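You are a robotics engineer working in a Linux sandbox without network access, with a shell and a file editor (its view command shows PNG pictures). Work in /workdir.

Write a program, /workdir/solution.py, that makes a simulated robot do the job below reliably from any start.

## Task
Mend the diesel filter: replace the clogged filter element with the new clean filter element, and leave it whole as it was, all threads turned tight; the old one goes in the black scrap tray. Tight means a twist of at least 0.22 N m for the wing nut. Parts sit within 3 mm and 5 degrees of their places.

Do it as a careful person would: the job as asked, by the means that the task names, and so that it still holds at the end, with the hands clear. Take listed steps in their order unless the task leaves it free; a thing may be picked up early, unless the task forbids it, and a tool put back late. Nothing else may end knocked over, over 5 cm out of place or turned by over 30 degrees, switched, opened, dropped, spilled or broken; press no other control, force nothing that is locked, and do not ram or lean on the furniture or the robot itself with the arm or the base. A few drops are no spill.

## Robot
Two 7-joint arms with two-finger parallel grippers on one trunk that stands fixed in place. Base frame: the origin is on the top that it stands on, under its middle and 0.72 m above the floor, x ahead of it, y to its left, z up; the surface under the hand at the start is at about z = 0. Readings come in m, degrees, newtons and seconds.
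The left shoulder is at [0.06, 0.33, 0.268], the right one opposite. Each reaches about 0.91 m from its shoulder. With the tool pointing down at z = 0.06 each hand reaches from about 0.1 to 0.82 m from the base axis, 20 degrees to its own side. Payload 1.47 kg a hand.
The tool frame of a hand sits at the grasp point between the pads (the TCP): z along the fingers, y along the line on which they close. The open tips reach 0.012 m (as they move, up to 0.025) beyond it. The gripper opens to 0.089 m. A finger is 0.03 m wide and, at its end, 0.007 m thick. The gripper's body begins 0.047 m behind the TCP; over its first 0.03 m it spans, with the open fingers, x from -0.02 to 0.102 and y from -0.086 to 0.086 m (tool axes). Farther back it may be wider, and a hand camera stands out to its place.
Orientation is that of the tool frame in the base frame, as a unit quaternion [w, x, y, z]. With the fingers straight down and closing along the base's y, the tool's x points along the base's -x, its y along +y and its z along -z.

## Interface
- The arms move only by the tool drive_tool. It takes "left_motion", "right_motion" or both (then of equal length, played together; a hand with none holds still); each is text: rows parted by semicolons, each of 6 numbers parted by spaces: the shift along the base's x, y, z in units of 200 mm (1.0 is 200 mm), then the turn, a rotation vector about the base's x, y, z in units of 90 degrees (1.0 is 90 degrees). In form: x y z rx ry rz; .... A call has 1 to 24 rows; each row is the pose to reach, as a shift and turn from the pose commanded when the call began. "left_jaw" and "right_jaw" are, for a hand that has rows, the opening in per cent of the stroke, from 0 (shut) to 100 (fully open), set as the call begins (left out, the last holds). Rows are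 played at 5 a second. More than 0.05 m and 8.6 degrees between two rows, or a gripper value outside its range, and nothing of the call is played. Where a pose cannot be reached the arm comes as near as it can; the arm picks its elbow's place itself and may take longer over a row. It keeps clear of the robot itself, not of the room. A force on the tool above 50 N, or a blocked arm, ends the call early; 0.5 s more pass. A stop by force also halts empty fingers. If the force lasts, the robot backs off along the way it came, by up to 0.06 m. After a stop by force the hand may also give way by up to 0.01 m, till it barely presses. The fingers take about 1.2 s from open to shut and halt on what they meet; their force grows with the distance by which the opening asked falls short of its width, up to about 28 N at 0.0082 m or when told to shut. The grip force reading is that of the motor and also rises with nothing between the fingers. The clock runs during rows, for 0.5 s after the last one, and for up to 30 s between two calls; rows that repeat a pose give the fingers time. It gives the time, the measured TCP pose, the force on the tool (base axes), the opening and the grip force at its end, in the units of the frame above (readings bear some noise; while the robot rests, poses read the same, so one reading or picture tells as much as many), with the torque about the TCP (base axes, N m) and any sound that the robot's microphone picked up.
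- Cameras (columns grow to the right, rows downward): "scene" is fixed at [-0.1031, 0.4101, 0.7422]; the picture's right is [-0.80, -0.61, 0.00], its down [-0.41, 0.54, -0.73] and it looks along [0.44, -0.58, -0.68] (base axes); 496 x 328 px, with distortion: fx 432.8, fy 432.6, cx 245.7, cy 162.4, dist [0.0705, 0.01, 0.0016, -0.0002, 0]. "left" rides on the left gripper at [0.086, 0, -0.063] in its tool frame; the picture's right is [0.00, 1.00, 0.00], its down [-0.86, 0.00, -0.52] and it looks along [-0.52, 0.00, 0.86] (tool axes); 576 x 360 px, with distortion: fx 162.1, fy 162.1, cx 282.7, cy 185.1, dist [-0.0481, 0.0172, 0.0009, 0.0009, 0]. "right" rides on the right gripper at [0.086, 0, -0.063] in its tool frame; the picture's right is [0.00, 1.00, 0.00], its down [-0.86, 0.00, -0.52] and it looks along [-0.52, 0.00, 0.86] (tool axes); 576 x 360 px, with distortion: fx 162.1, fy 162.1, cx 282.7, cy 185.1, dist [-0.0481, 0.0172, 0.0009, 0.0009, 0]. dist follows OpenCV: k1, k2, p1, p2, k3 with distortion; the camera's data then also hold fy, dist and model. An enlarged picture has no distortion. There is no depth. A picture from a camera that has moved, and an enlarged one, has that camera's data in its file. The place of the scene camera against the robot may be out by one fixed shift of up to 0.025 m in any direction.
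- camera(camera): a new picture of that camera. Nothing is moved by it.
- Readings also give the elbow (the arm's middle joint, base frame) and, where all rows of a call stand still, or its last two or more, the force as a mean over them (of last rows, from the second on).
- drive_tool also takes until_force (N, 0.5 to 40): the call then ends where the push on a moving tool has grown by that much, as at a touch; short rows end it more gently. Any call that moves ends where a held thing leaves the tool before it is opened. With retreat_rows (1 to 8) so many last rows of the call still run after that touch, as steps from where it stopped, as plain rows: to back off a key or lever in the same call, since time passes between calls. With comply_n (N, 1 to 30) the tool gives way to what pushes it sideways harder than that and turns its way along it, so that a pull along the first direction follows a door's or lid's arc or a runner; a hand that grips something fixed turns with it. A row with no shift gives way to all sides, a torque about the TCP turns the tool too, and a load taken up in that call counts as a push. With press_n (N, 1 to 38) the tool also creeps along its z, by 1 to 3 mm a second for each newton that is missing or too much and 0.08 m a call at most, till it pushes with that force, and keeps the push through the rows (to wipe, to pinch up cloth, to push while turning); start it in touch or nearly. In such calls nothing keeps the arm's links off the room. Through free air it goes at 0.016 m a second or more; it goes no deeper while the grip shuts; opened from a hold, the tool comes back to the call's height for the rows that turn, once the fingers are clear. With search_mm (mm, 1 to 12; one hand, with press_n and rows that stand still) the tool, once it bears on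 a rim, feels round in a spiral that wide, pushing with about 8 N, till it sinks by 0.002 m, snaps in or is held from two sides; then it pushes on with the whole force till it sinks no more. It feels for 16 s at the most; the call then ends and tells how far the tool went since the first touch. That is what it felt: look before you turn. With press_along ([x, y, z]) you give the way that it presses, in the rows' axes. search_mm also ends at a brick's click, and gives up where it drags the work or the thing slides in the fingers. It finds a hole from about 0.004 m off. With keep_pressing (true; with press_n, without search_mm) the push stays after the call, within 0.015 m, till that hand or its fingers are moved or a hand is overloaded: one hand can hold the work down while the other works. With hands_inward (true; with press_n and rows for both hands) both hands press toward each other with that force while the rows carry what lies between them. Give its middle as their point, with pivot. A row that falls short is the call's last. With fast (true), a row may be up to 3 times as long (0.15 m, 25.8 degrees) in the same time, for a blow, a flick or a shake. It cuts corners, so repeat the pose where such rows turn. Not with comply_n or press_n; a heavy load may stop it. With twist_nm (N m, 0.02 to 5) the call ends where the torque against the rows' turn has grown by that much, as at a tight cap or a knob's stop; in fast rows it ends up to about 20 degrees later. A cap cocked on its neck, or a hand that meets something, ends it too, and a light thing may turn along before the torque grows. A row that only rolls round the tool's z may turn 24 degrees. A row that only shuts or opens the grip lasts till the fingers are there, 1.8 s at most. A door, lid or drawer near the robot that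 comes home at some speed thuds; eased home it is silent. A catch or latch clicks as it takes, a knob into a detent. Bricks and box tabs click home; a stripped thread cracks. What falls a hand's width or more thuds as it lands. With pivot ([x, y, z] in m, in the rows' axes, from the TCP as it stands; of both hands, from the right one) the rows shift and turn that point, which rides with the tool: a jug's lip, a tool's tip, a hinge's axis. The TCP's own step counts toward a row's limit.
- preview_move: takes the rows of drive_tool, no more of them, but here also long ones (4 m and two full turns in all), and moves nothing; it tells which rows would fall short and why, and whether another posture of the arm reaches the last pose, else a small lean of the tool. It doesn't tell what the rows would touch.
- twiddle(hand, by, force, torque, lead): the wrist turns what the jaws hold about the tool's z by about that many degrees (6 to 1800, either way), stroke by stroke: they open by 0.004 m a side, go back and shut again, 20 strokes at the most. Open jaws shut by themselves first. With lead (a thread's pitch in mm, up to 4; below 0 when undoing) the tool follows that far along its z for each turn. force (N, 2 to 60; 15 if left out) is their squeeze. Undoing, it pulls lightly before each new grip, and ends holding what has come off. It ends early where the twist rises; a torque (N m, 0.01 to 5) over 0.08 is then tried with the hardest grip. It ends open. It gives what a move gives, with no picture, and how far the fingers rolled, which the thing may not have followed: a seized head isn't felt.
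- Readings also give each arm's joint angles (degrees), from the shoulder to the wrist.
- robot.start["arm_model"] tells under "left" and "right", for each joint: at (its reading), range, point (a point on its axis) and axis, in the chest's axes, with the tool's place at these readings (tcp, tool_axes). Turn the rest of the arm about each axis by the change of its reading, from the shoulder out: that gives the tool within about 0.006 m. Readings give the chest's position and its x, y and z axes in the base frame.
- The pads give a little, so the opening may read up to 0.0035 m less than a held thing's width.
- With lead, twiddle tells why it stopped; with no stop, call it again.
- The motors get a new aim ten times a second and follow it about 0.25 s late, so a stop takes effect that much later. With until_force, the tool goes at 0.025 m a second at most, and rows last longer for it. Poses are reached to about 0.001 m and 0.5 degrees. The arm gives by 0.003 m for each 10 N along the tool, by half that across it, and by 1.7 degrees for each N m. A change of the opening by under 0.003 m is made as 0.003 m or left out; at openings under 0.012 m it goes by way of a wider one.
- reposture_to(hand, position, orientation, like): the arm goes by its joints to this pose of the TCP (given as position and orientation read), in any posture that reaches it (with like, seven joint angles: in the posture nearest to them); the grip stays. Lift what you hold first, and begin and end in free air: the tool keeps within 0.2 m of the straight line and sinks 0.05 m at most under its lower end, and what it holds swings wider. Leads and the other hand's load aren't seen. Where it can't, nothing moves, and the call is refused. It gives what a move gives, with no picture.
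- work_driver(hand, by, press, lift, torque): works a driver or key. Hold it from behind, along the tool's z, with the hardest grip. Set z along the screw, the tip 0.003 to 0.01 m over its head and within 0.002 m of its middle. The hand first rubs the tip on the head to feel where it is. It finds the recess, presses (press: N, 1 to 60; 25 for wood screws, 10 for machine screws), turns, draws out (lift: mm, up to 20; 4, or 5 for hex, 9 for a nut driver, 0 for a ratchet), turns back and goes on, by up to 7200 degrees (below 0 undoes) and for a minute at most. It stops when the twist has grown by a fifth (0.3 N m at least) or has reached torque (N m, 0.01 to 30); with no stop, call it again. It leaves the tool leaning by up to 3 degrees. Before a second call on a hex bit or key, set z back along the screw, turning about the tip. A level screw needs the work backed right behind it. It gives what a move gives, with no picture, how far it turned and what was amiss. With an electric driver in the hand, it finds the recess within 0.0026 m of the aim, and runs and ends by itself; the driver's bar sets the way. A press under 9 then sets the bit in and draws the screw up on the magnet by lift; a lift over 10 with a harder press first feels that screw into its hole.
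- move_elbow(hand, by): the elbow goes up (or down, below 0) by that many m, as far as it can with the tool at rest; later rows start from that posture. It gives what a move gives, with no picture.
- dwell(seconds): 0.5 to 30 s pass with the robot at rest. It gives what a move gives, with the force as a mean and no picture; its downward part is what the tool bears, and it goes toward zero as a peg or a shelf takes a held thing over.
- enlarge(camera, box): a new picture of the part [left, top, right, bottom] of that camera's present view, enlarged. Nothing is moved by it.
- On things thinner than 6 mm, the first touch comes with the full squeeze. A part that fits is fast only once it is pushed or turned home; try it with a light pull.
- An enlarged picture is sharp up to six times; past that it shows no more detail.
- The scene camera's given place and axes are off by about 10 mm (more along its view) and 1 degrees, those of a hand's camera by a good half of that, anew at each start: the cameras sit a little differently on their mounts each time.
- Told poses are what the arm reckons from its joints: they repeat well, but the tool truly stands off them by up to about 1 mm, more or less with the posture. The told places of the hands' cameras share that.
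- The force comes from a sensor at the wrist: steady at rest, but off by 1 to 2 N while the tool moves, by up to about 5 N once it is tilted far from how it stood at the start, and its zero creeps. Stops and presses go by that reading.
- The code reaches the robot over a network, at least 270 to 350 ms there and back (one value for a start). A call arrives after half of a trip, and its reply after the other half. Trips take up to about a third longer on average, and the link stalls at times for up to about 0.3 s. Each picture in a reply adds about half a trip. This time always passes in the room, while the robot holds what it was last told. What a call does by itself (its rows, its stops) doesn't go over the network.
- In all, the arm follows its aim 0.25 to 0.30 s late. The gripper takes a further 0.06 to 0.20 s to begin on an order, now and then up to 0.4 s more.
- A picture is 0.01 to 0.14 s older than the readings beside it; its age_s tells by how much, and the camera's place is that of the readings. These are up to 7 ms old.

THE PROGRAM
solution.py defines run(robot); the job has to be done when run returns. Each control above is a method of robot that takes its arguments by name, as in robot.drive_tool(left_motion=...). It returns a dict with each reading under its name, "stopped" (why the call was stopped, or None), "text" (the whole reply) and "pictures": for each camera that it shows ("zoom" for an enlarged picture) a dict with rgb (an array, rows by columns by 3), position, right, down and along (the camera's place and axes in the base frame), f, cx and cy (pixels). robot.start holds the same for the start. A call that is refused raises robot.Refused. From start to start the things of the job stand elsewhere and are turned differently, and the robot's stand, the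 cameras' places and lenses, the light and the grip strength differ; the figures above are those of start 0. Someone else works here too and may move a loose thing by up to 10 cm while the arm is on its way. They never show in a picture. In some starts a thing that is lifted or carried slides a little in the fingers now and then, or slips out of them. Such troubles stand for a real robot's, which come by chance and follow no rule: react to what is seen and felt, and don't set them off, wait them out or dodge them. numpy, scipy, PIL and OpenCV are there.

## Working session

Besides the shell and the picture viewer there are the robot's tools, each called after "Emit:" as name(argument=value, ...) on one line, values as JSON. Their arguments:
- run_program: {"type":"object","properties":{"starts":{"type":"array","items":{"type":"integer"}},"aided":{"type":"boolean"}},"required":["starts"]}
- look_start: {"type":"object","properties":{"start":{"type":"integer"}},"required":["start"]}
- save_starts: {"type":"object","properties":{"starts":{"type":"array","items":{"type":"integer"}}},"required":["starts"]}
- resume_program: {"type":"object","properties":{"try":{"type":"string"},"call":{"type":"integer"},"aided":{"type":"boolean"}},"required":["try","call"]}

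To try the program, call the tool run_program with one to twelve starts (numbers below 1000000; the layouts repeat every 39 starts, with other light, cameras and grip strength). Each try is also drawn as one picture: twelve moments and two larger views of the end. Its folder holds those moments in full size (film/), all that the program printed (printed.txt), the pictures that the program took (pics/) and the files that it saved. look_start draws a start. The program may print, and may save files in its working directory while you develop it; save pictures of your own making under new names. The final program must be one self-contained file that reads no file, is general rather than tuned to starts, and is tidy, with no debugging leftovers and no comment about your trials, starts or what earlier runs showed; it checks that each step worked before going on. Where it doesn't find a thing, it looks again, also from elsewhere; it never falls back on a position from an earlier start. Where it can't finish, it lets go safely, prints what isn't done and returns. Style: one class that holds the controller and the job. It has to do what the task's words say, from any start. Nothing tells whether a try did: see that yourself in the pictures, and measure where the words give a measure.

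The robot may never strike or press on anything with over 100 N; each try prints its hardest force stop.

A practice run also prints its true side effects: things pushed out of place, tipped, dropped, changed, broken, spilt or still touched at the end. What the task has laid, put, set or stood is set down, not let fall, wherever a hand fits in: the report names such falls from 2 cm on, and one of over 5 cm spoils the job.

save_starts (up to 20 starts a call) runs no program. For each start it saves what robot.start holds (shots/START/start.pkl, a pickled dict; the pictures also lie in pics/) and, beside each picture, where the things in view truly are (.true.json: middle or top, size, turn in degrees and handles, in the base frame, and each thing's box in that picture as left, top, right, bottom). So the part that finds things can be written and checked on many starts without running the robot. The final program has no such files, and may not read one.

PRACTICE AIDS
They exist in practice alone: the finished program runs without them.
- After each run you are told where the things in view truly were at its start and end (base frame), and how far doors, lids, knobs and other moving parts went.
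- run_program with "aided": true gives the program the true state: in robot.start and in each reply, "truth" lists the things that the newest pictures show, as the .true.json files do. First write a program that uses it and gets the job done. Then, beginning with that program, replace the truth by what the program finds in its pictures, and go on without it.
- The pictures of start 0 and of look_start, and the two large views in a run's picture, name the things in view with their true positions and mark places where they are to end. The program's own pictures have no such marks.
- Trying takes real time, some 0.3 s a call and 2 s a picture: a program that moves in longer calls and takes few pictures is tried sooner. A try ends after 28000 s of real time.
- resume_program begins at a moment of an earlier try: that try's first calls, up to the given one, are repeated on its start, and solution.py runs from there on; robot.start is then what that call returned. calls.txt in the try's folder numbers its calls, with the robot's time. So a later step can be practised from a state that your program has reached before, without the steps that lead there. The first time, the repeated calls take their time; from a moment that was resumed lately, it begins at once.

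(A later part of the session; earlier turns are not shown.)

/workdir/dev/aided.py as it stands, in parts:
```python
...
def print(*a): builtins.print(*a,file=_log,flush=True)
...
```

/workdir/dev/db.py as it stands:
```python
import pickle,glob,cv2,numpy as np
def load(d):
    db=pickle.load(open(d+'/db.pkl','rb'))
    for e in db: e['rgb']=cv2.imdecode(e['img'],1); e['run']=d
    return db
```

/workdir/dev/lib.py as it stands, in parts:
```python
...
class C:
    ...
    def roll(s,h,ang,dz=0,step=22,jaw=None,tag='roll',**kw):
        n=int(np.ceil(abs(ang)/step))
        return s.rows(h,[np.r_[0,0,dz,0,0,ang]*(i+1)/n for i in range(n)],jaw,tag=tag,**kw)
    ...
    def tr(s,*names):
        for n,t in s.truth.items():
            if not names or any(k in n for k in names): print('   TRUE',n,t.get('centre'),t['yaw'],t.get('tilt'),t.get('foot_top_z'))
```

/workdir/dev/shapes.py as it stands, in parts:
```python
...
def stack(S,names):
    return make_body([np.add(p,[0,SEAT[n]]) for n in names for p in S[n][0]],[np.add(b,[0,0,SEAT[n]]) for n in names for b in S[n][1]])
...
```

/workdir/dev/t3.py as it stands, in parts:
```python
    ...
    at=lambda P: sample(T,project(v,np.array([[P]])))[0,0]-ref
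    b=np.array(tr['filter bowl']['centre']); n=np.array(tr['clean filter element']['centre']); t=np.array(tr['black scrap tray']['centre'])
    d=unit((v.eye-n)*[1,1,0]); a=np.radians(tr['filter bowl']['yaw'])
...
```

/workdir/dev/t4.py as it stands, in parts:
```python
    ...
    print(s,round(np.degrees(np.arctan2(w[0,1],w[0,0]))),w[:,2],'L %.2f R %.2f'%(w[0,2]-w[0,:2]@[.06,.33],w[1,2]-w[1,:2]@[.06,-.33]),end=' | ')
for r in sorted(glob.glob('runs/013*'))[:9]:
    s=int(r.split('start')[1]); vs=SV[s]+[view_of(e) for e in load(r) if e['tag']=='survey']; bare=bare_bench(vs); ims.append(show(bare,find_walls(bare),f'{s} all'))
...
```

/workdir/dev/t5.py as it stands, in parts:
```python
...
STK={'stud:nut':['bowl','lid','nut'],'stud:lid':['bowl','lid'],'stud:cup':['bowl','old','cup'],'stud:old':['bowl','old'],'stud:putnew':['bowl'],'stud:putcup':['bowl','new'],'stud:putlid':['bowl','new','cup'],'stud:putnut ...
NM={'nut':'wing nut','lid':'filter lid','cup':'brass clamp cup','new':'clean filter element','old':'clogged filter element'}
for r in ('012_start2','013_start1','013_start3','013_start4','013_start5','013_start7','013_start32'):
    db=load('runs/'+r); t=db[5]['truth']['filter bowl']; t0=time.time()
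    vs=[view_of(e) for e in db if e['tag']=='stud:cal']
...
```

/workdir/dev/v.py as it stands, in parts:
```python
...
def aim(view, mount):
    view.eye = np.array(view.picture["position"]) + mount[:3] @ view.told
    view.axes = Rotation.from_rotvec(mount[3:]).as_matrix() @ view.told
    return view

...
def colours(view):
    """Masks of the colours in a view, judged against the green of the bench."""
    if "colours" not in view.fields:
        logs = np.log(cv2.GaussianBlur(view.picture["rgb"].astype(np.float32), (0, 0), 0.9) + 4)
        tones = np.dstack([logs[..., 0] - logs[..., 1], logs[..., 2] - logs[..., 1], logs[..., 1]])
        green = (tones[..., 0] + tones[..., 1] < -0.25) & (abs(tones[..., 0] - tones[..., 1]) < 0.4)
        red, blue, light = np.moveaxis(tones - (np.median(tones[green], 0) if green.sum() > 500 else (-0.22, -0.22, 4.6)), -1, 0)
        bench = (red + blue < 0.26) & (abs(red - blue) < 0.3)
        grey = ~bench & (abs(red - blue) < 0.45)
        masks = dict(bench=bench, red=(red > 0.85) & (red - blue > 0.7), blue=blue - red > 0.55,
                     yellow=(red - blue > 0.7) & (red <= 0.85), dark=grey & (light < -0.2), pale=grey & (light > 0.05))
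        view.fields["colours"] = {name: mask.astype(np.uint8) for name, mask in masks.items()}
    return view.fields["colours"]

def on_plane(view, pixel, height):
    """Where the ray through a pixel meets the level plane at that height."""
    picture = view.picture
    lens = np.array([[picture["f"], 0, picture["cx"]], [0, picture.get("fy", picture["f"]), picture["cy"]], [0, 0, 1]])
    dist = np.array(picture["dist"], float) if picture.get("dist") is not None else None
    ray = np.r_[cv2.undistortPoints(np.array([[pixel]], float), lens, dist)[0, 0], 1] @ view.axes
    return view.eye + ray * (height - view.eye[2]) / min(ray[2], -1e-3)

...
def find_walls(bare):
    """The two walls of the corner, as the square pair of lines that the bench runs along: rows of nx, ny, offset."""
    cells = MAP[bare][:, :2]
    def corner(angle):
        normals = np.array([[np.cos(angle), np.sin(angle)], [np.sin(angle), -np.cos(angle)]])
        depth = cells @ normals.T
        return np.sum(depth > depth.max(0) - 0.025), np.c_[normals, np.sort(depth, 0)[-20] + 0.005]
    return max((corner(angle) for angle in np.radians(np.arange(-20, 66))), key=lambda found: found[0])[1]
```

```bash
cd /workdir && cat > src/a_head.py <<'E'
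"""Replace the clogged element of the diesel filter.

The filter is a stack on a centre stud: element, brass clamp cup, lid, wing nut. The robot unscrews the nut, lays
nut, lid and cup on the bench, sets the old element in the scrap tray, threads the new element, cup, lid and nut
back on, and tightens the nut against the wrist's torque sensor. Things are found by their colours and measured by
fitting the edges of their shapes to enlarged hand camera pictures. Lengths are in m and angles in degrees.
"""
from types import SimpleNamespace

import cv2
import numpy as np
from scipy.optimize import least_squares
from scipy.spatial import ConvexHull
from scipy.spatial.transform import Rotation

UP = np.array([0.0, 0.0, 1.0])

# The robot.
SHOULDERS = {"right": np.array([0.06, -0.33, 0.268]), "left": np.array([0.06, 0.33, 0.268])}
SIDES = {"right": 1, "left": -1}
UPPER_ARM, FOREARM, WRIST_OFFSET, HAND_LENGTH = 0.2977, 0.3511, 0.076, 0.2468
LONGEST_REACH = 0.633       # shoulder to wrist, short of the stretched arm
STROKE = 0.0888             # the gripper's full opening
FINGER_TIPS = 0.025         # how far the finger tips reach beyond the TCP
POLE = np.array([(0, 0, 0.03, 0.055), (0.035, 0, 0.1, 0.032), (-0.02, 0, 0.1, 0.035), (-0.09, 0, 0.1, 0.035),
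                 (-0.12, 0, 0.79, 0.07)] + [(0.02 - 0.21 * z, 0, z, 0.025) for z in np.arange(0.14, 0.76, 0.035)])
FOLDED_RADIUS, FOLDED_HEIGHT, RESTING_BEARING = 0.2, 0.64, 160

# The job.
STUD_TOP = 0.152
THREAD_START = 0.1425       # where the nut's base rests before the thread takes it
PITCH = 0.00125
TIGHT = 0.38                # N m, well over the 0.22 that is asked
CRUISE = 0.18               # whatever hangs lowest from the hand travels at this height
TALL = 0.275                # the height given to whatever hides the bench, such as the leaflet
STAND_OFF = 0.045           # a laden hand stays back by this much to see past its load
LOOKOUTS = np.array([(0.30, -0.12, 0.42), (0.27, 0.10, 0.42), (0.34, -0.32, 0.42), (0.22, -0.02, 0.45),
                     (0.44, -0.20, 0.42), (0.26, 0.24, 0.42)])
MAP = np.stack(np.meshgrid(np.arange(-0.3, 1.1, 0.01), np.arange(-1.1, 0.7, 0.01), [0.0], indexing="ij"), -1)[:, :, 0]
SECTION_CELL = 0.00025


# ---------------------------------------------------------------- geometry

def unit(vectors):
    return vectors / (np.linalg.norm(vectors, axis=-1, keepdims=True) + 1e-12)


def wrap(angle):
    return (angle + 180) % 360 - 180


def turn(axis, angle):
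    return Rotation.from_rotvec(np.radians(angle) * np.asarray(axis, float)).as_matrix()


def heading(vector):
    return np.degrees(np.arctan2(vector[..., 1], vector[..., 0]))


def direction(angle):
    return np.stack([np.cos(np.radians(angle)), np.sin(np.radians(angle)), np.zeros_like(angle, float)], -1)


def tool_axes(yaw, tilt=0):
    """Fingers down, turned by yaw, then tilted about the closing line (above 0: the camera goes up)."""
    return turn(UP, yaw) @ np.diag([-1.0, 1.0, -1.0]) @ turn((0, 1, 0), tilt)


def yaw_and_tilt(axes):
    return heading(axes[:, 1]) - 90, np.degrees(np.arctan2(axes[2, 0], -axes[2, 2]))


def roll_at(hand, place, yaw):
    """The roll of the wrist at a pose; it is 0 where the camera stands on the side away from the shoulder."""
    return wrap(heading(place - SHOULDERS[hand]) - 180 - yaw)


def yaw_at(hand, place, roll):
    return heading(place - SHOULDERS[hand]) - 180 - roll


def arm_plane(hand, places, axes):
    """The arm's bearing, and its elbow and wrist (out, up) in the upright plane through the shoulder."""
    flange = places - HAND_LENGTH * axes[..., 2] - SHOULDERS[hand]
    wrist = np.stack([np.hypot(flange[..., 0], flange[..., 1]) - WRIST_OFFSET, flange[..., 2]], -1)
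    span = np.linalg.norm(wrist, axis=-1)
    cosine = (UPPER_ARM ** 2 + span ** 2 - FOREARM ** 2) / (2 * UPPER_ARM * span)
    lean = np.arctan2(wrist[..., 0], wrist[..., 1]) - np.arccos(np.clip(cosine, -1, 1))
    return heading(flange), UPPER_ARM * np.stack([np.sin(lean), np.cos(lean)], -1), wrist


def upright_joints(hand, place, yaw):
    """The joint angles for a fingers-down pose with the whole arm in one upright plane."""
    bearing, elbow, wrist = arm_plane(hand, place, tool_axes(yaw))
    shoulder = np.degrees(np.arctan2(*elbow)) - 10.2
    forearm = np.degrees(np.arctan2(*(wrist - elbow))) + 12.8
    side = SIDES[hand]
    return [side * bearing, shoulder, 0, forearm - shoulder, 0, 180 - forearm, side * roll_at(hand, place, yaw)]


def arm_balls(hand, places, axes):
    """Balls (x, y, z, radius) that cover the arm, for each pose: the first five stay near the shoulder."""
    bearing, elbow, wrist = arm_plane(hand, places, axes)
    out, aside = direction(bearing), direction(bearing - 90 * SIDES[hand])
    origin = 0 * elbow
    forearm = wrist - elbow
    joints = [(origin - (0, 0.21), 0, 0.06), (origin - (0, 0.11), 0, 0.05), (origin, 0, 0.06), (origin, -0.085, 0.052),
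              (0.3 * elbow, -0.06, 0.05), (0.65 * elbow, 0, 0.06), (elbow, 0, 0.052), (elbow, 0.075, 0.05),
              (elbow + 0.4 * forearm, 0.01, 0.06), (elbow + 0.75 * forearm, 0.055, 0.045), (wrist, 0.075, 0.04),
              (wrist, 0, 0.045)]
    return np.stack([np.c_[SHOULDERS[hand] + at[:, :1] * out + at[:, 1:] * UP + offset * aside, np.full(len(at), radius)]
                     for at, offset, radius in joints], 1)


def hand_balls(places, axes, gap, load=()):
    """Balls that cover the gripper, its camera and its load, for each pose: the first four are the fingers."""
    finger = [(gap / 2 + 0.005, 0.008, 0.016), (gap / 2 + 0.012, -0.022, 0.018), (0.045 + gap / 4, -0.055, 0.022),
              (0.02, -0.11, 0.042)]
    balls = np.array([(0, side * y, z, radius) for y, z, radius in finger for side in (-1, 1)]
                     + [(0.086, 0, -0.066, 0.02), (0.06, 0, -0.11, 0.016), (0, 0, -0.18, 0.047), (0, 0, -0.25, 0.047), *load])
    centres = places[:, None] + np.einsum("nij,bj->nbi", axes, balls[:, :3])
    return np.dstack([centres, np.broadcast_to(balls[:, 3], centres.shape[:2])])


def gaps_between(balls, others):
    """For each pose, the least gap between its balls and the others."""
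    apart = np.linalg.norm(balls[..., :, None, :3] - others[..., None, :, :3], axis=-1)
    return (apart - balls[..., :, None, 3] - others[..., None, :, 3]).min((-1, -2))


def within_reach(hand, places, axes):
    """The places, drawn in toward the shoulder where the arm could not stretch so far."""
    bearing, _, wrist = arm_plane(hand, places, axes)
    excess = wrist[..., 0] - np.sqrt(np.maximum(LONGEST_REACH ** 2 - wrist[..., 1] ** 2, 0))
    return places - np.maximum(excess, 0)[..., None] * direction(bearing)


# ---------------------------------------------------------------- shapes

def make_body(profiles, blocks):
    """The edges of a body made of turned profiles (r, z; counter-clockwise) and convex blocks, given in mm."""
    edges, walls, planes = [], [], []
    section = np.zeros((680, 200), np.uint8)
    for profile in profiles:
        line = np.array(profile, float) / 1000
        cv2.fillPoly(section, [np.rint(line / SECTION_CELL).astype(np.int32)], 1)
        sides = np.roll(line, -1, 0) - line
        normals = unit(sides)[:, ::-1] * (1, -1)
        for i, (r, z) in enumerate(line):
            if r > 0:
                out = direction(np.linspace(0, 360, 24 + int(r * 1500), endpoint=False))
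                faces = [out * nr + UP * nz for nr, nz in normals[[i - 1, i]]]
                edges.append(np.stack([out * r + UP * z, np.cross(UP, out), *faces], 1))
            if r + abs(sides[i, 0]) > 0 and abs(normals[i, 0]) > 0.1:
                count = int(np.linalg.norm(sides[i]) * 500) + 1
                walls += [[*(line[i] + sides[i] * (k + 0.5) / count), *normals[i]] for k in range(count)]
    for block in blocks:
        hull = ConvexHull(np.array(block, float) / 1000)
        planes.append(np.unique(hull.equations.round(6), axis=0))
        for face, others in enumerate(hull.neighbors):
            for k, other in enumerate(others):
                n1, n2 = hull.equations[[face, other], :3]
                if face < other and n1 @ n2 < 0.999:
                    a, b = hull.points[np.delete(hull.simplices[face], k)]
                    count = int(np.sqrt(np.linalg.norm(b - a) * 4500)) + 1
                    edges.append([[a + (b - a) * (i + 0.5) / count, unit(b - a), n1, n2] for i in range(count)])
    return SimpleNamespace(edges=np.concatenate(edges), walls=np.reshape(walls, (-1, 4)), planes=planes,
                           section=cv2.erode(section, np.ones((3, 3), np.uint8)))


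def make_thing(label, colours, profiles=(), blocks=(), **facts):
    body = make_body(profiles, blocks)
    points = body.edges[:, 0]
    return SimpleNamespace(label=label, colours=colours, profiles=profiles, blocks=blocks, body=body, points=points,
                           radius=np.hypot(points[:, 0], points[:, 1]).max(), height=points[:, 2].max(), **facts)


def slab(half_length, half_width, height):
    return [(x * half_length, y * half_width, z) for x in (-1, 1) for y in (-1, 1) for z in (0, height)]


BOWL = [(0, 8), (8, 8), (33, 20), (38.6, 51.5), (38.6, 53.5), (32, 53.5), (32, 22), (4, 22), (4, 150.7), (3, 152), (0, 152)]
ELEMENT = [(5.1, 0), (27, 0), (27, 3), (26.3, 3), (26.3, 71), (27, 71), (27, 75), (5.1, 75)]
CUP = [(5, 0), (20, 0), (20, 4), (12, 4), (12, 16), (5, 16)]
LID = [(4.4, 0), (31, 0), (31, 8), (39, 8), (39, 10.5), (34.5, 10.5), (34.5, 58), (34, 65), (29, 72), (15.2, 74),
       (15.2, 89), (4.4, 89)]
HUB = [(4.4, 0), (9, 0), (9, 12), (4.4, 12)]
WING = [(4.6, 12), (15.5, 23), (21, 22.6), (22.7, 14.4), (8.5, 0.2)]

# seat: the height of a part's base on the stud; grip: the TCP over that base; width: the gap between the pads;
# tilts: those at which it can come to rest; waist: the height on its axis, and the width, by which it is taken lying.
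THINGS = {
    "filter": make_thing("filter", ("blue", "red"), [BOWL], [slab(85, 60, 7)], tilts=(0,)),
    "tray": make_thing("scrap tray", ("dark",), [], [slab(70, 65, 40)], tilts=(0,)),
    "old": make_thing("clogged element", ("dark",), [ELEMENT], seat=0.022, grip=0.0855, width=0.053,
                      tilts=(0, 90), waist=(0.0375, 0.053)),
    "new": make_thing("clean element", ("yellow", "pale"), [ELEMENT], seat=0.022, grip=0.0855, width=0.053,
                      tilts=(0, 90), waist=(0.042, 0.053)),
    "cup": make_thing("clamp cup", ("yellow",), [CUP], seat=0.097, grip=0.030, width=0.0235,
                      tilts=(0, 124, 180), waist=(0.003, 0.04)),
    "lid": make_thing("lid", ("red",), [LID], seat=0.046, grip=0.0995, width=0.029,
                      tilts=(0, 95, 180), waist=(0.045, 0.068)),
    "nut": make_thing("wing nut", ("grey",), [HUB], [[(side * x, y, z) for x, z in WING for y in (-1.9, 1.9)] for side in (-1, 1)],
                      seat=0.135, grip=0.0265, width=0.0175, tilts=(0, 90), waist=(0.016, 0.044)),
}


def filter_body(stack):
    """The bowl with the given parts seated on its stud; the nut is left out, as it turns."""
    parts = [THINGS[name] for name in stack if name != "nut"]
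    seated = [np.add(profile, (0, 1000 * part.seat)) for part in parts for profile in part.profiles]
    return make_body([BOWL] + seated, THINGS["filter"].blocks)


def middle_of(thing, place, axes):
    return place + axes[:, 2] * thing.height / 2


def is_upright(axes):
    return axes[2, 2] > 0.96


def resting_poses(thing, middle, tilts):
    """The poses in which a thing can rest on the bench with its middle over a point."""
    poses = []
    for tilt in tilts:
        if tilt % 180:
            rolls = (72, 108) if thing.blocks else (0,)
            choices = [turn(UP, yaw) @ turn((0, 1, 0), tilt) @ turn(UP, roll) for yaw in range(0, 360, 15) for roll in rolls]
        else:
            choices = [turn(UP, yaw) @ turn((0, 1, 0), tilt) for yaw in (range(0, 180, 10) if thing.blocks else (0,))]
        for axes in choices:
            level = middle - axes[:, 2] * thing.height / 2
            poses.append((np.r_[level[:2], -(thing.points @ axes[2]).min()], axes))
    return poses


E
cat > src/b_vision.py <<'E'
# ---------------------------------------------------------------- pictures

def make_view(picture, tcp, tool, gap, mount):
    view = SimpleNamespace(picture=picture, tcp=tcp, tool=tool, gap=gap, cache={})
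    view.size = np.array(picture["rgb"].shape[1::-1])
    view.image = cv2.GaussianBlur(np.sqrt(picture["rgb"].astype(np.float32) / 255), (0, 0), 0.8)
    view.told = Rotation.from_matrix([picture[key] for key in ("right", "down", "along")]).as_matrix()
    return aim(view, mount)


def aim(view, mount):
    """Correct the camera's told pose by its error on the mount: a shift and a rotation vector in its own axes."""
    view.eye = np.array(view.picture["position"]) + mount[:3] @ view.told
    view.axes = Rotation.from_rotvec(mount[3:]).as_matrix() @ view.told
    return view


def project(view, points):
    seen = (points - view.eye) @ view.axes.T
    x, y = np.moveaxis(seen[..., :2] / np.maximum(seen[..., 2:], 1e-3), -1, 0)
    picture = view.picture
    if picture.get("dist") is not None:
        k1, k2, p1, p2, k3 = picture["dist"]
        r2 = np.minimum(x * x + y * y, 6.0)
        gain = 1 + r2 * (k1 + r2 * (k2 + r2 * k3))
        x, y = x * gain + 2 * p1 * x * y + p2 * (r2 + 2 * x * x), y * gain + p1 * (r2 + 2 * y * y) + 2 * p2 * x * y
    return np.stack([picture["cx"] + picture["f"] * x, picture["cy"] + picture.get("fy", picture["f"]) * y], -1)


def on_level(view, pixel, height):
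    """Where the ray through a pixel meets the level plane at that height."""
    picture = view.picture
    lens = np.array([[picture["f"], 0, picture["cx"]], [0, picture.get("fy", picture["f"]), picture["cy"]], [0, 0, 1]])
    dist = None if picture.get("dist") is None else np.array(picture["dist"], float)
    ray = np.r_[cv2.undistortPoints(np.array([[pixel]], float), lens, dist)[0, 0], 1] @ view.axes
    return view.eye + ray * (height - view.eye[2]) / min(ray[2], -1e-3)


def sample(image, pixels):
    pixels = np.clip(pixels, -10, 5000).astype(np.float32)
    return cv2.remap(image, pixels[..., 0], pixels[..., 1], cv2.INTER_LINEAR)


def square(size):
    return np.ones((size, size), np.uint8)


def colours(view):
    """Masks of the colours in a view, judged against the green of the bench."""
    if "colours" not in view.cache:
        logs = np.log(cv2.GaussianBlur(view.picture["rgb"].astype(np.float32), (0, 0), 0.9) + 4)
        tones = np.dstack([logs[..., 0] - logs[..., 1], logs[..., 2] - logs[..., 1], logs[..., 1]])
        green = (tones[..., 0] + tones[..., 1] < -0.25) & (abs(tones[..., 0] - tones[..., 1]) < 0.4)
        bench_tone = np.median(tones[green], 0) if green.sum() > 500 else (-0.22, -0.22, 4.6)
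        red, blue, light = np.moveaxis(tones - bench_tone, -1, 0)
        bench = (red + blue < 0.26) & (abs(red - blue) < 0.3)
        grey = ~bench & (red - blue > -0.45) & (red - blue < 0.6)
        masks = dict(bench=bench, grey=grey, dark=grey & (light < -0.15), pale=grey & (light > 0), blue=blue - red > 0.55,
                     red=(red > 0.85) & (red + blue > 0.3), yellow=(red - blue > 0.65) & (red + blue <= 0.3))
        view.cache["colours"] = {name: mask.astype(np.uint8) for name, mask in masks.items()}
    return view.cache["colours"]


def colour_share(view, thing, place, axes):
    """The share of a thing's outline that is filled with its own colours."""
    inside = np.zeros(view.size[::-1], np.uint8)
    pixels = np.clip(project(view, thing.points @ axes.T + place), -2000, 2000)
    cv2.fillConvexPoly(inside, cv2.convexHull(pixels.astype(np.int32)), 1)
    return sum((colours(view)[colour] & inside).sum() for colour in thing.colours) / max(inside.sum(), 1)


def patches(view, thing):
    """Where the middle of a thing may be: at patches of its colours, of about its size, with bench round them."""
    masks, found = colours(view), []
    full = max(2 * thing.radius, thing.height) * 2 * thing.radius
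    for colour in thing.colours:
        mask = cv2.morphologyEx(masks[colour], cv2.MORPH_CLOSE, square(3))
        count, labels, stats, centres = cv2.connectedComponentsWithStats(mask)
        for label in np.flatnonzero(stats[1:count, cv2.CC_STAT_AREA] >= 10) + 1:
            point = on_level(view, centres[label], 0.005 if colour == "blue" else 0.55 * thing.height)
            area = stats[label, cv2.CC_STAT_AREA] * ((point - view.eye) @ view.axes[2] / view.picture["f"]) ** 2
            if 0.04 * full < area < 2.5 * full and -0.1 < point[0] < 0.85 and -0.85 < point[1] < 0.55:
                patch = (labels == label).astype(np.uint8)
                ring = cv2.dilate(patch, square(15)) > cv2.dilate(patch, square(7))
                merit = masks["bench"][ring].mean() * min(area / (0.25 * full), 1)
                if merit > 0.03:
                    found.append((merit, point))
    return sorted(found, key=lambda patch: -patch[0])


def bare_bench(view, points):
    return sample(cv2.morphologyEx(colours(view)["bench"], cv2.MORPH_OPEN, square(7)), project(view, points)) > 0


def find_walls(bare):
    """The two walls of the corner, as the square pair of lines that the bench runs along: rows of nx, ny, offset."""
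    _, labels, stats, _ = cv2.connectedComponentsWithStats(cv2.morphologyEx(bare.astype(np.uint8), cv2.MORPH_OPEN, square(3)))
    cells = MAP[(labels > 0) & (stats[labels, cv2.CC_STAT_AREA] > 400)][:, :2]
    if len(cells) == 0:
        raise RuntimeError("the bench is not to be seen")

    def corner(angle):
        normals = direction(np.array([angle, angle - 90]))[:, :2]
        depth = cells @ normals.T
        return np.sum(depth > depth.max(0) - 0.025), np.c_[normals, np.sort(depth, 0)[-20] + 0.005]

    return max((corner(angle) for angle in range(-20, 66)), key=lambda found: found[0])[1]


# ---------------------------------------------------------------- fitting shapes to pictures

def outline(view, body, place, axes):
    """The edges of a body that the view sees: points and directions, in the body's frame."""
    eye = (view.eye - place) @ axes
    points, tangents, n1, n2 = body.edges.transpose(1, 0, 2)
    front1, front2 = (np.sum((eye - points) * normal, 1) > 0 for normal in (n1, n2))
    keep = (front1 != front2) | (front1 & (np.sum(n1 * n2, 1) < 0.8))
    points, tangents = [points[keep]], [tangents[keep]]

    r, z, nr, nz = body.walls.T
    cosine = (nr * r - nz * (eye[2] - z)) / (nr * np.hypot(*eye[:2]) + 1e-12)
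    keep = abs(cosine) < 1
    for side in (-1, 1):
        out = direction(heading(eye) + side * np.degrees(np.arccos(cosine[keep])))
        points.append(out * r[keep, None] + UP * z[keep, None])
        tangents.append(UP * nr[keep, None] - out * nz[keep, None])
    points, tangents = np.concatenate(points), np.concatenate(tangents)

    rays = points[:, None] + unit(eye - points)[:, None] * np.geomspace(0.001, 0.14, 40)[:, None]
    rows = np.clip(rays[..., 2] / SECTION_CELL + 0.5, 0, body.section.shape[0] - 1).astype(int)
    columns = np.minimum(np.hypot(rays[..., 0], rays[..., 1]) / SECTION_CELL + 0.5, body.section.shape[1] - 1).astype(int)
    hidden = (body.section[rows, columns] > 0) & (rays[..., 2] > 0)
    for planes in body.planes:
        hidden |= (rays @ planes[:, :3].T + planes[:, 3]).max(-1) < -0.0002
    x, y, z = np.moveaxis((rays @ axes.T + place - view.tcp) @ view.tool, -1, 0)
    hidden |= (abs(x) < 0.017) & (z < FINGER_TIPS) & (z > -0.06) & (abs(abs(y) - view.gap / 2 - 0.006) < 0.0068)
    pixels = project(view, points @ axes.T + place)
    keep = ~hidden.any(1) & ((pixels > 4) & (pixels < view.size - 5)).all(1)
    return points[keep], tangents[keep]


def seen_edges(view, body, place, axes):
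    """The visible edge points of a body, with their pixels and the normals to them in the picture."""
    points, tangents = outline(view, body, place, axes)
    world = points @ axes.T + place
    pixels = project(view, world)
    along = unit(project(view, world + 1e-4 * tangents @ axes.T) - pixels)
    return points, pixels, along[:, ::-1] * (-1, 1)


def edge_field(view, blur):
    """For each pixel, the direction of the colour edge there, as a double-angle vector of length up to 1."""
    if blur not in view.cache:
        gx, gy = (cv2.Sobel(view.image, -1, *order, scale=1 / 8) for order in ((1, 0), (0, 1)))
        xx, yy, xy = (gx * gx).sum(2), (gy * gy).sum(2), (gx * gy).sum(2)
        view.cache[blur] = cv2.GaussianBlur(np.dstack([xx - yy, 2 * xy]) / (xx + yy + 0.02 ** 2)[..., None], (0, 0), blur)
    return view.cache[blur]


def agreement(view, body, place, axes, shifts=((0, 0, 0),), blur=0.7):
    """How well the picture's edges bear the body out (up to 1), for each shift of its place."""
    points, _, normals = seen_edges(view, body, place, axes)
    if len(points) < 40:
        return np.zeros(len(shifts))
    thin = slice(None, None, 1 + len(points) // 250)
    nx, ny = normals[thin].T
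    field = sample(edge_field(view, blur), project(view, points[thin] @ axes.T + place + np.array(shifts)[:, None]))
    return np.mean(field[..., 0] * (nx * nx - ny * ny) + field[..., 1] * 2 * nx * ny, 1)


def match_edges(view, body, place, axes, reach):
    """For each edge point of the body, the picture's edge within so many pixels, with a weight."""
    points, pixels, normals = seen_edges(view, body, place, axes)
    if len(points) == 0:
        return points, pixels, normals, np.zeros(0)
    steps = np.arange(-reach - 1, reach + 1.01, 0.5)
    lines = pixels[:, None] + steps[:, None] * normals[:, None]
    shades = sum(sample(view.image, lines + k * normals[:, None, ::-1] * (-1, 1)) for k in (-1, 0, 1)) / 3
    slope = np.linalg.norm(shades[:, 2:] - shades[:, :-2], axis=2)
    before, here, after = slope[:, :-2], slope[:, 1:-1], slope[:, 2:]
    merit = np.minimum(here, 0.06) * (here >= before) * (here > after) * np.exp(-(steps[2:-2] / reach) ** 2)
    best = np.arange(len(points)), merit.argmax(1)
    bend = np.maximum(2 * here[best] - before[best] - after[best], 1e-6)
    offset = steps[2:-2][best[1]] + np.clip(0.25 * (after[best] - before[best]) / bend, -0.25, 0.25)
    weight = np.clip((here[best] - 0.008) / 0.03, 0, 1) * (merit[best] > 0)
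    return points, pixels + offset[:, None] * normals, normals, weight


def misfit(view, matches, place, axes):
    points, pixels, normals, weight = matches
    return np.sum((project(view, points @ axes.T + place) - pixels) * normals, 1) * weight


def refine(view, body, place, axes, slack, reaches=(4, 3, 2)):
    """Fit a pose to the edges. Slack is how far it may give: along x, y, z in m, and about them in degrees."""
    slack = np.array(slack, float)
    free = np.flatnonzero(slack)

    def moved(x):
        change = np.zeros(6)
        change[free] = x * slack[free]
        return place + change[:3], Rotation.from_rotvec(change[3:], degrees=True).as_matrix() @ axes

    x = np.zeros(len(free))
    for reach in reaches:
        matches = match_edges(view, body, *moved(x), reach)
        x = least_squares(lambda x: np.r_[misfit(view, matches, *moved(x)), x], x, loss="cauchy", f_scale=reach / 3, max_nfev=12).x
    place, axes = moved(x)
    return SimpleNamespace(place=place, axes=axes, score=agreement(view, body, place, axes)[0])


def locate(view, body, poses, reach, slack, lifts=(0,)):
    """Search round each pose, sideways within reach and at the given lifts, then refine the best finds."""
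    pixel = np.linalg.norm(poses[0][0] - view.eye) / view.picture["f"]
    step = max(2 * pixel, reach / 16)
    line = np.arange(-round(reach / step), round(reach / step) + 1) * step
    shifts = np.array([(x, y, z) for x in line for y in line for z in lifts])
    blur = round(max(1.5, 0.6 * step / pixel))
    finds = []
    for place, axes in poses:
        scores = agreement(view, body, place, axes, shifts, blur)
        finds.append((scores.max(), place + shifts[scores.argmax()], axes))
    finds.sort(key=lambda find: -find[0])
    fits = [refine(view, body, place, axes, slack, (2 * blur + 2, 4, 3, 2)) for _, place, axes in finds[:3]]
    return max(fits, key=lambda fit: fit.score)


def calibrate(views, body, place, axes):
    """The camera's error on its mount, and the pose of a standing body, from several views of that body."""
    fits = [locate(view, body, [(place, axes)], 0.02, (0.02, 0.02, 0.01, 1, 1, 6), (-0.008, 0, 0.008)) for view in views]
    poses = [(fit.place, fit.axes) for fit in fits]
    scale = np.array([0.005] * 3 + [0.01] * 3 + [0.02, 0.02, 10])

    def unpack(x):
        for view in views:
            aim(view, x[:6] * scale[:6])
        return place + np.r_[x[6:8] * scale[6:8], 0], turn(UP, x[8] * scale[8]) @ axes

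    def residuals(x, matches):
        pose = unpack(x)
        return np.concatenate([misfit(view, match, *pose) for view, match in zip(views, matches)] + [x])

    x = np.zeros(9)
    for reach in (3, 4, 3, 2):
        matches = [match_edges(view, body, *pose, reach) for view, pose in zip(views, poses)]
        x = least_squares(residuals, x, args=(matches,), loss="cauchy", f_scale=reach / 3, max_nfev=25).x
        poses = [unpack(x)] * len(views)
    score = min(agreement(view, body, *poses[0])[0] for view in views)
    return x[:6] * scale[:6], SimpleNamespace(place=poses[0][0], axes=poses[0][1], score=score)


E
cat src/a_head.py src/b_vision.py > dev/sol.py; cat > dev/t6.py <<'E'
import sys,time,glob; sys.path.insert(0,'dev')
from sol import *
from db import load
np.set_printoptions(precision=2,suppress=True,linewidth=220)
def view_of(e,mount=np.zeros(6)): return make_view(e,e['pose'][0],e['pose'][1],e['gap'],mount)
NM={'filter':'filter bowl','tray':'black scrap tray','nut':'wing nut','lid':'filter lid','cup':'brass clamp cup','new':'clean filter element','old':'clogged filter element'}
FB=filter_body(['lid'])
for r in sorted(glob.glob('runs/013*'))[:9]:
    db=load(r); tr=db[5]['truth'] if len(db)>5 else db[-1]['truth']; out=r[-8:]
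    for n in('filter','new','tray'):
        out+=' | '+n
        for e in db[:3]:
            v=view_of(e); P=patches(v,THINGS[n]); d=[np.linalg.norm(p[:2]-tr[NM[n]]['centre'][:2]) for m,p in P]
            ok=[i for i,x in enumerate(d) if x<0.04]
            out+=' %d/%d:%.0f'%(ok[0],len(P),d[ok[0]]*1000) if ok else ' -/%d'%len(P)
    print(out)
    out='      '
    for e in db:
        k,_,n=e['tag'].partition(':')
        if k=='table':
            t=e['truth'][NM[n]]; v=view_of(e); f=locate(v,THINGS[n].body,resting_poses(THINGS[n],np.array(t['centre']),(0,)),0.02,(.02,.02,.01,0,0,6*(n=='nut')),(-.006,0,.006))
            out+=' %s %.2f c%.2f'%(n,f.score,colour_share(v,THINGS[n],f.place,f.axes))
    print(out)
E
python3 dev/t6.py
```

```text
3_start1 | filter 2/3:6 1/3:13 1/3:11 | new 2/7:37 0/6:26 0/3:25 | tray 0/4:12 0/4:25 0/3:4
       nut 0.53 c0.52 lid 0.62 c0.94 cup 0.77 c0.97 old 0.78 c1.00 new 0.79 c0.91 cup 0.75 c0.96 lid 0.65 c0.95 nut 0.58 c0.55
_start13 | filter 1/2:12 1/2:12 1/2:14 | new 2/7:24 0/8:21 0/3:4 | tray 0/5:20 0/3:9 0/3:16
      
_start14 | filter 0/2:32 0/2:35 0/2:35 | new 2/6:16 0/6:22 1/5:21 | tray 0/2:13 0/3:20 0/2:15
      
3_start3 | filter 1/2:12 1/3:13 1/2:15 | new 1/8:30 0/4:7 0/7:22 | tray 0/2:12 0/3:15 0/2:13
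       nut 0.56 c0.51 lid 0.67 c0.96 cup 0.67 c0.97 old 0.73 c1.00 new 0.82 c0.93 cup 0.70 c0.97 lid 0.68 c0.96 nut 0.55 c0.52
_start30 | filter 1/2:13 0/2:39 1/2:5 | new 1/6:8 0/4:38 1/5:13 | tray 0/2:7 0/3:5 0/2:3
       nut 0.52 c0.54 lid 0.68 c0.97
_start32 | filter 1/2:16 1/2:18 1/2:18 | new 0/5:32 0/9:17 0/5:32 | tray 0/3:16 0/3:16 0/3:15
       nut 0.56 c0.52 lid 0.68 c0.96 cup 0.77 c0.97 old 0.69 c1.00 new 0.81 c0.94 cup 0.77 c0.97 lid 0.70 c0.96 nut 0.56 c0.56
3_start4 | filter 1/2:10 1/2:20 1/2:13 | new 2/5:13 0/7:13 0/7:28 | tray 0/3:16 0/3:19 0/1:15
       nut 0.54 c0.57 lid 0.63 c0.97 cup 0.79 c0.97 old 0.65 c1.00 new 0.76 c0.94 cup 0.78 c0.97 lid 0.62 c0.97 nut 0.58 c0.54
3_start5 | filter 0/2:37 0/3:40 0/2:38 | new 0/7:36 0/3:16 0/6:20 | tray 0/4:5 0/4:15 0/4:10
       nut 0.54 c0.54 lid 0.64 c0.97 cup 0.69 c0.96 old 0.76 c1.00 new 0.80 c0.92 cup 0.68 c0.96 lid 0.65 c0.96 nut 0.54 c0.54
3_start7 | filter 0/2:2 1/3:17 1/4:8 | new 0/9:40 0/6:19 0/4:26 | tray 0/4:8 0/4:18 0/4:14
       nut 0.54 c0.56 lid 0.64 c0.97 cup 0.76 c0.97 old 0.75 c1.00 new 0.78 c0.91 cup 0.76 c0.97 lid 0.65 c0.97 nut 0.55 c0.53
```

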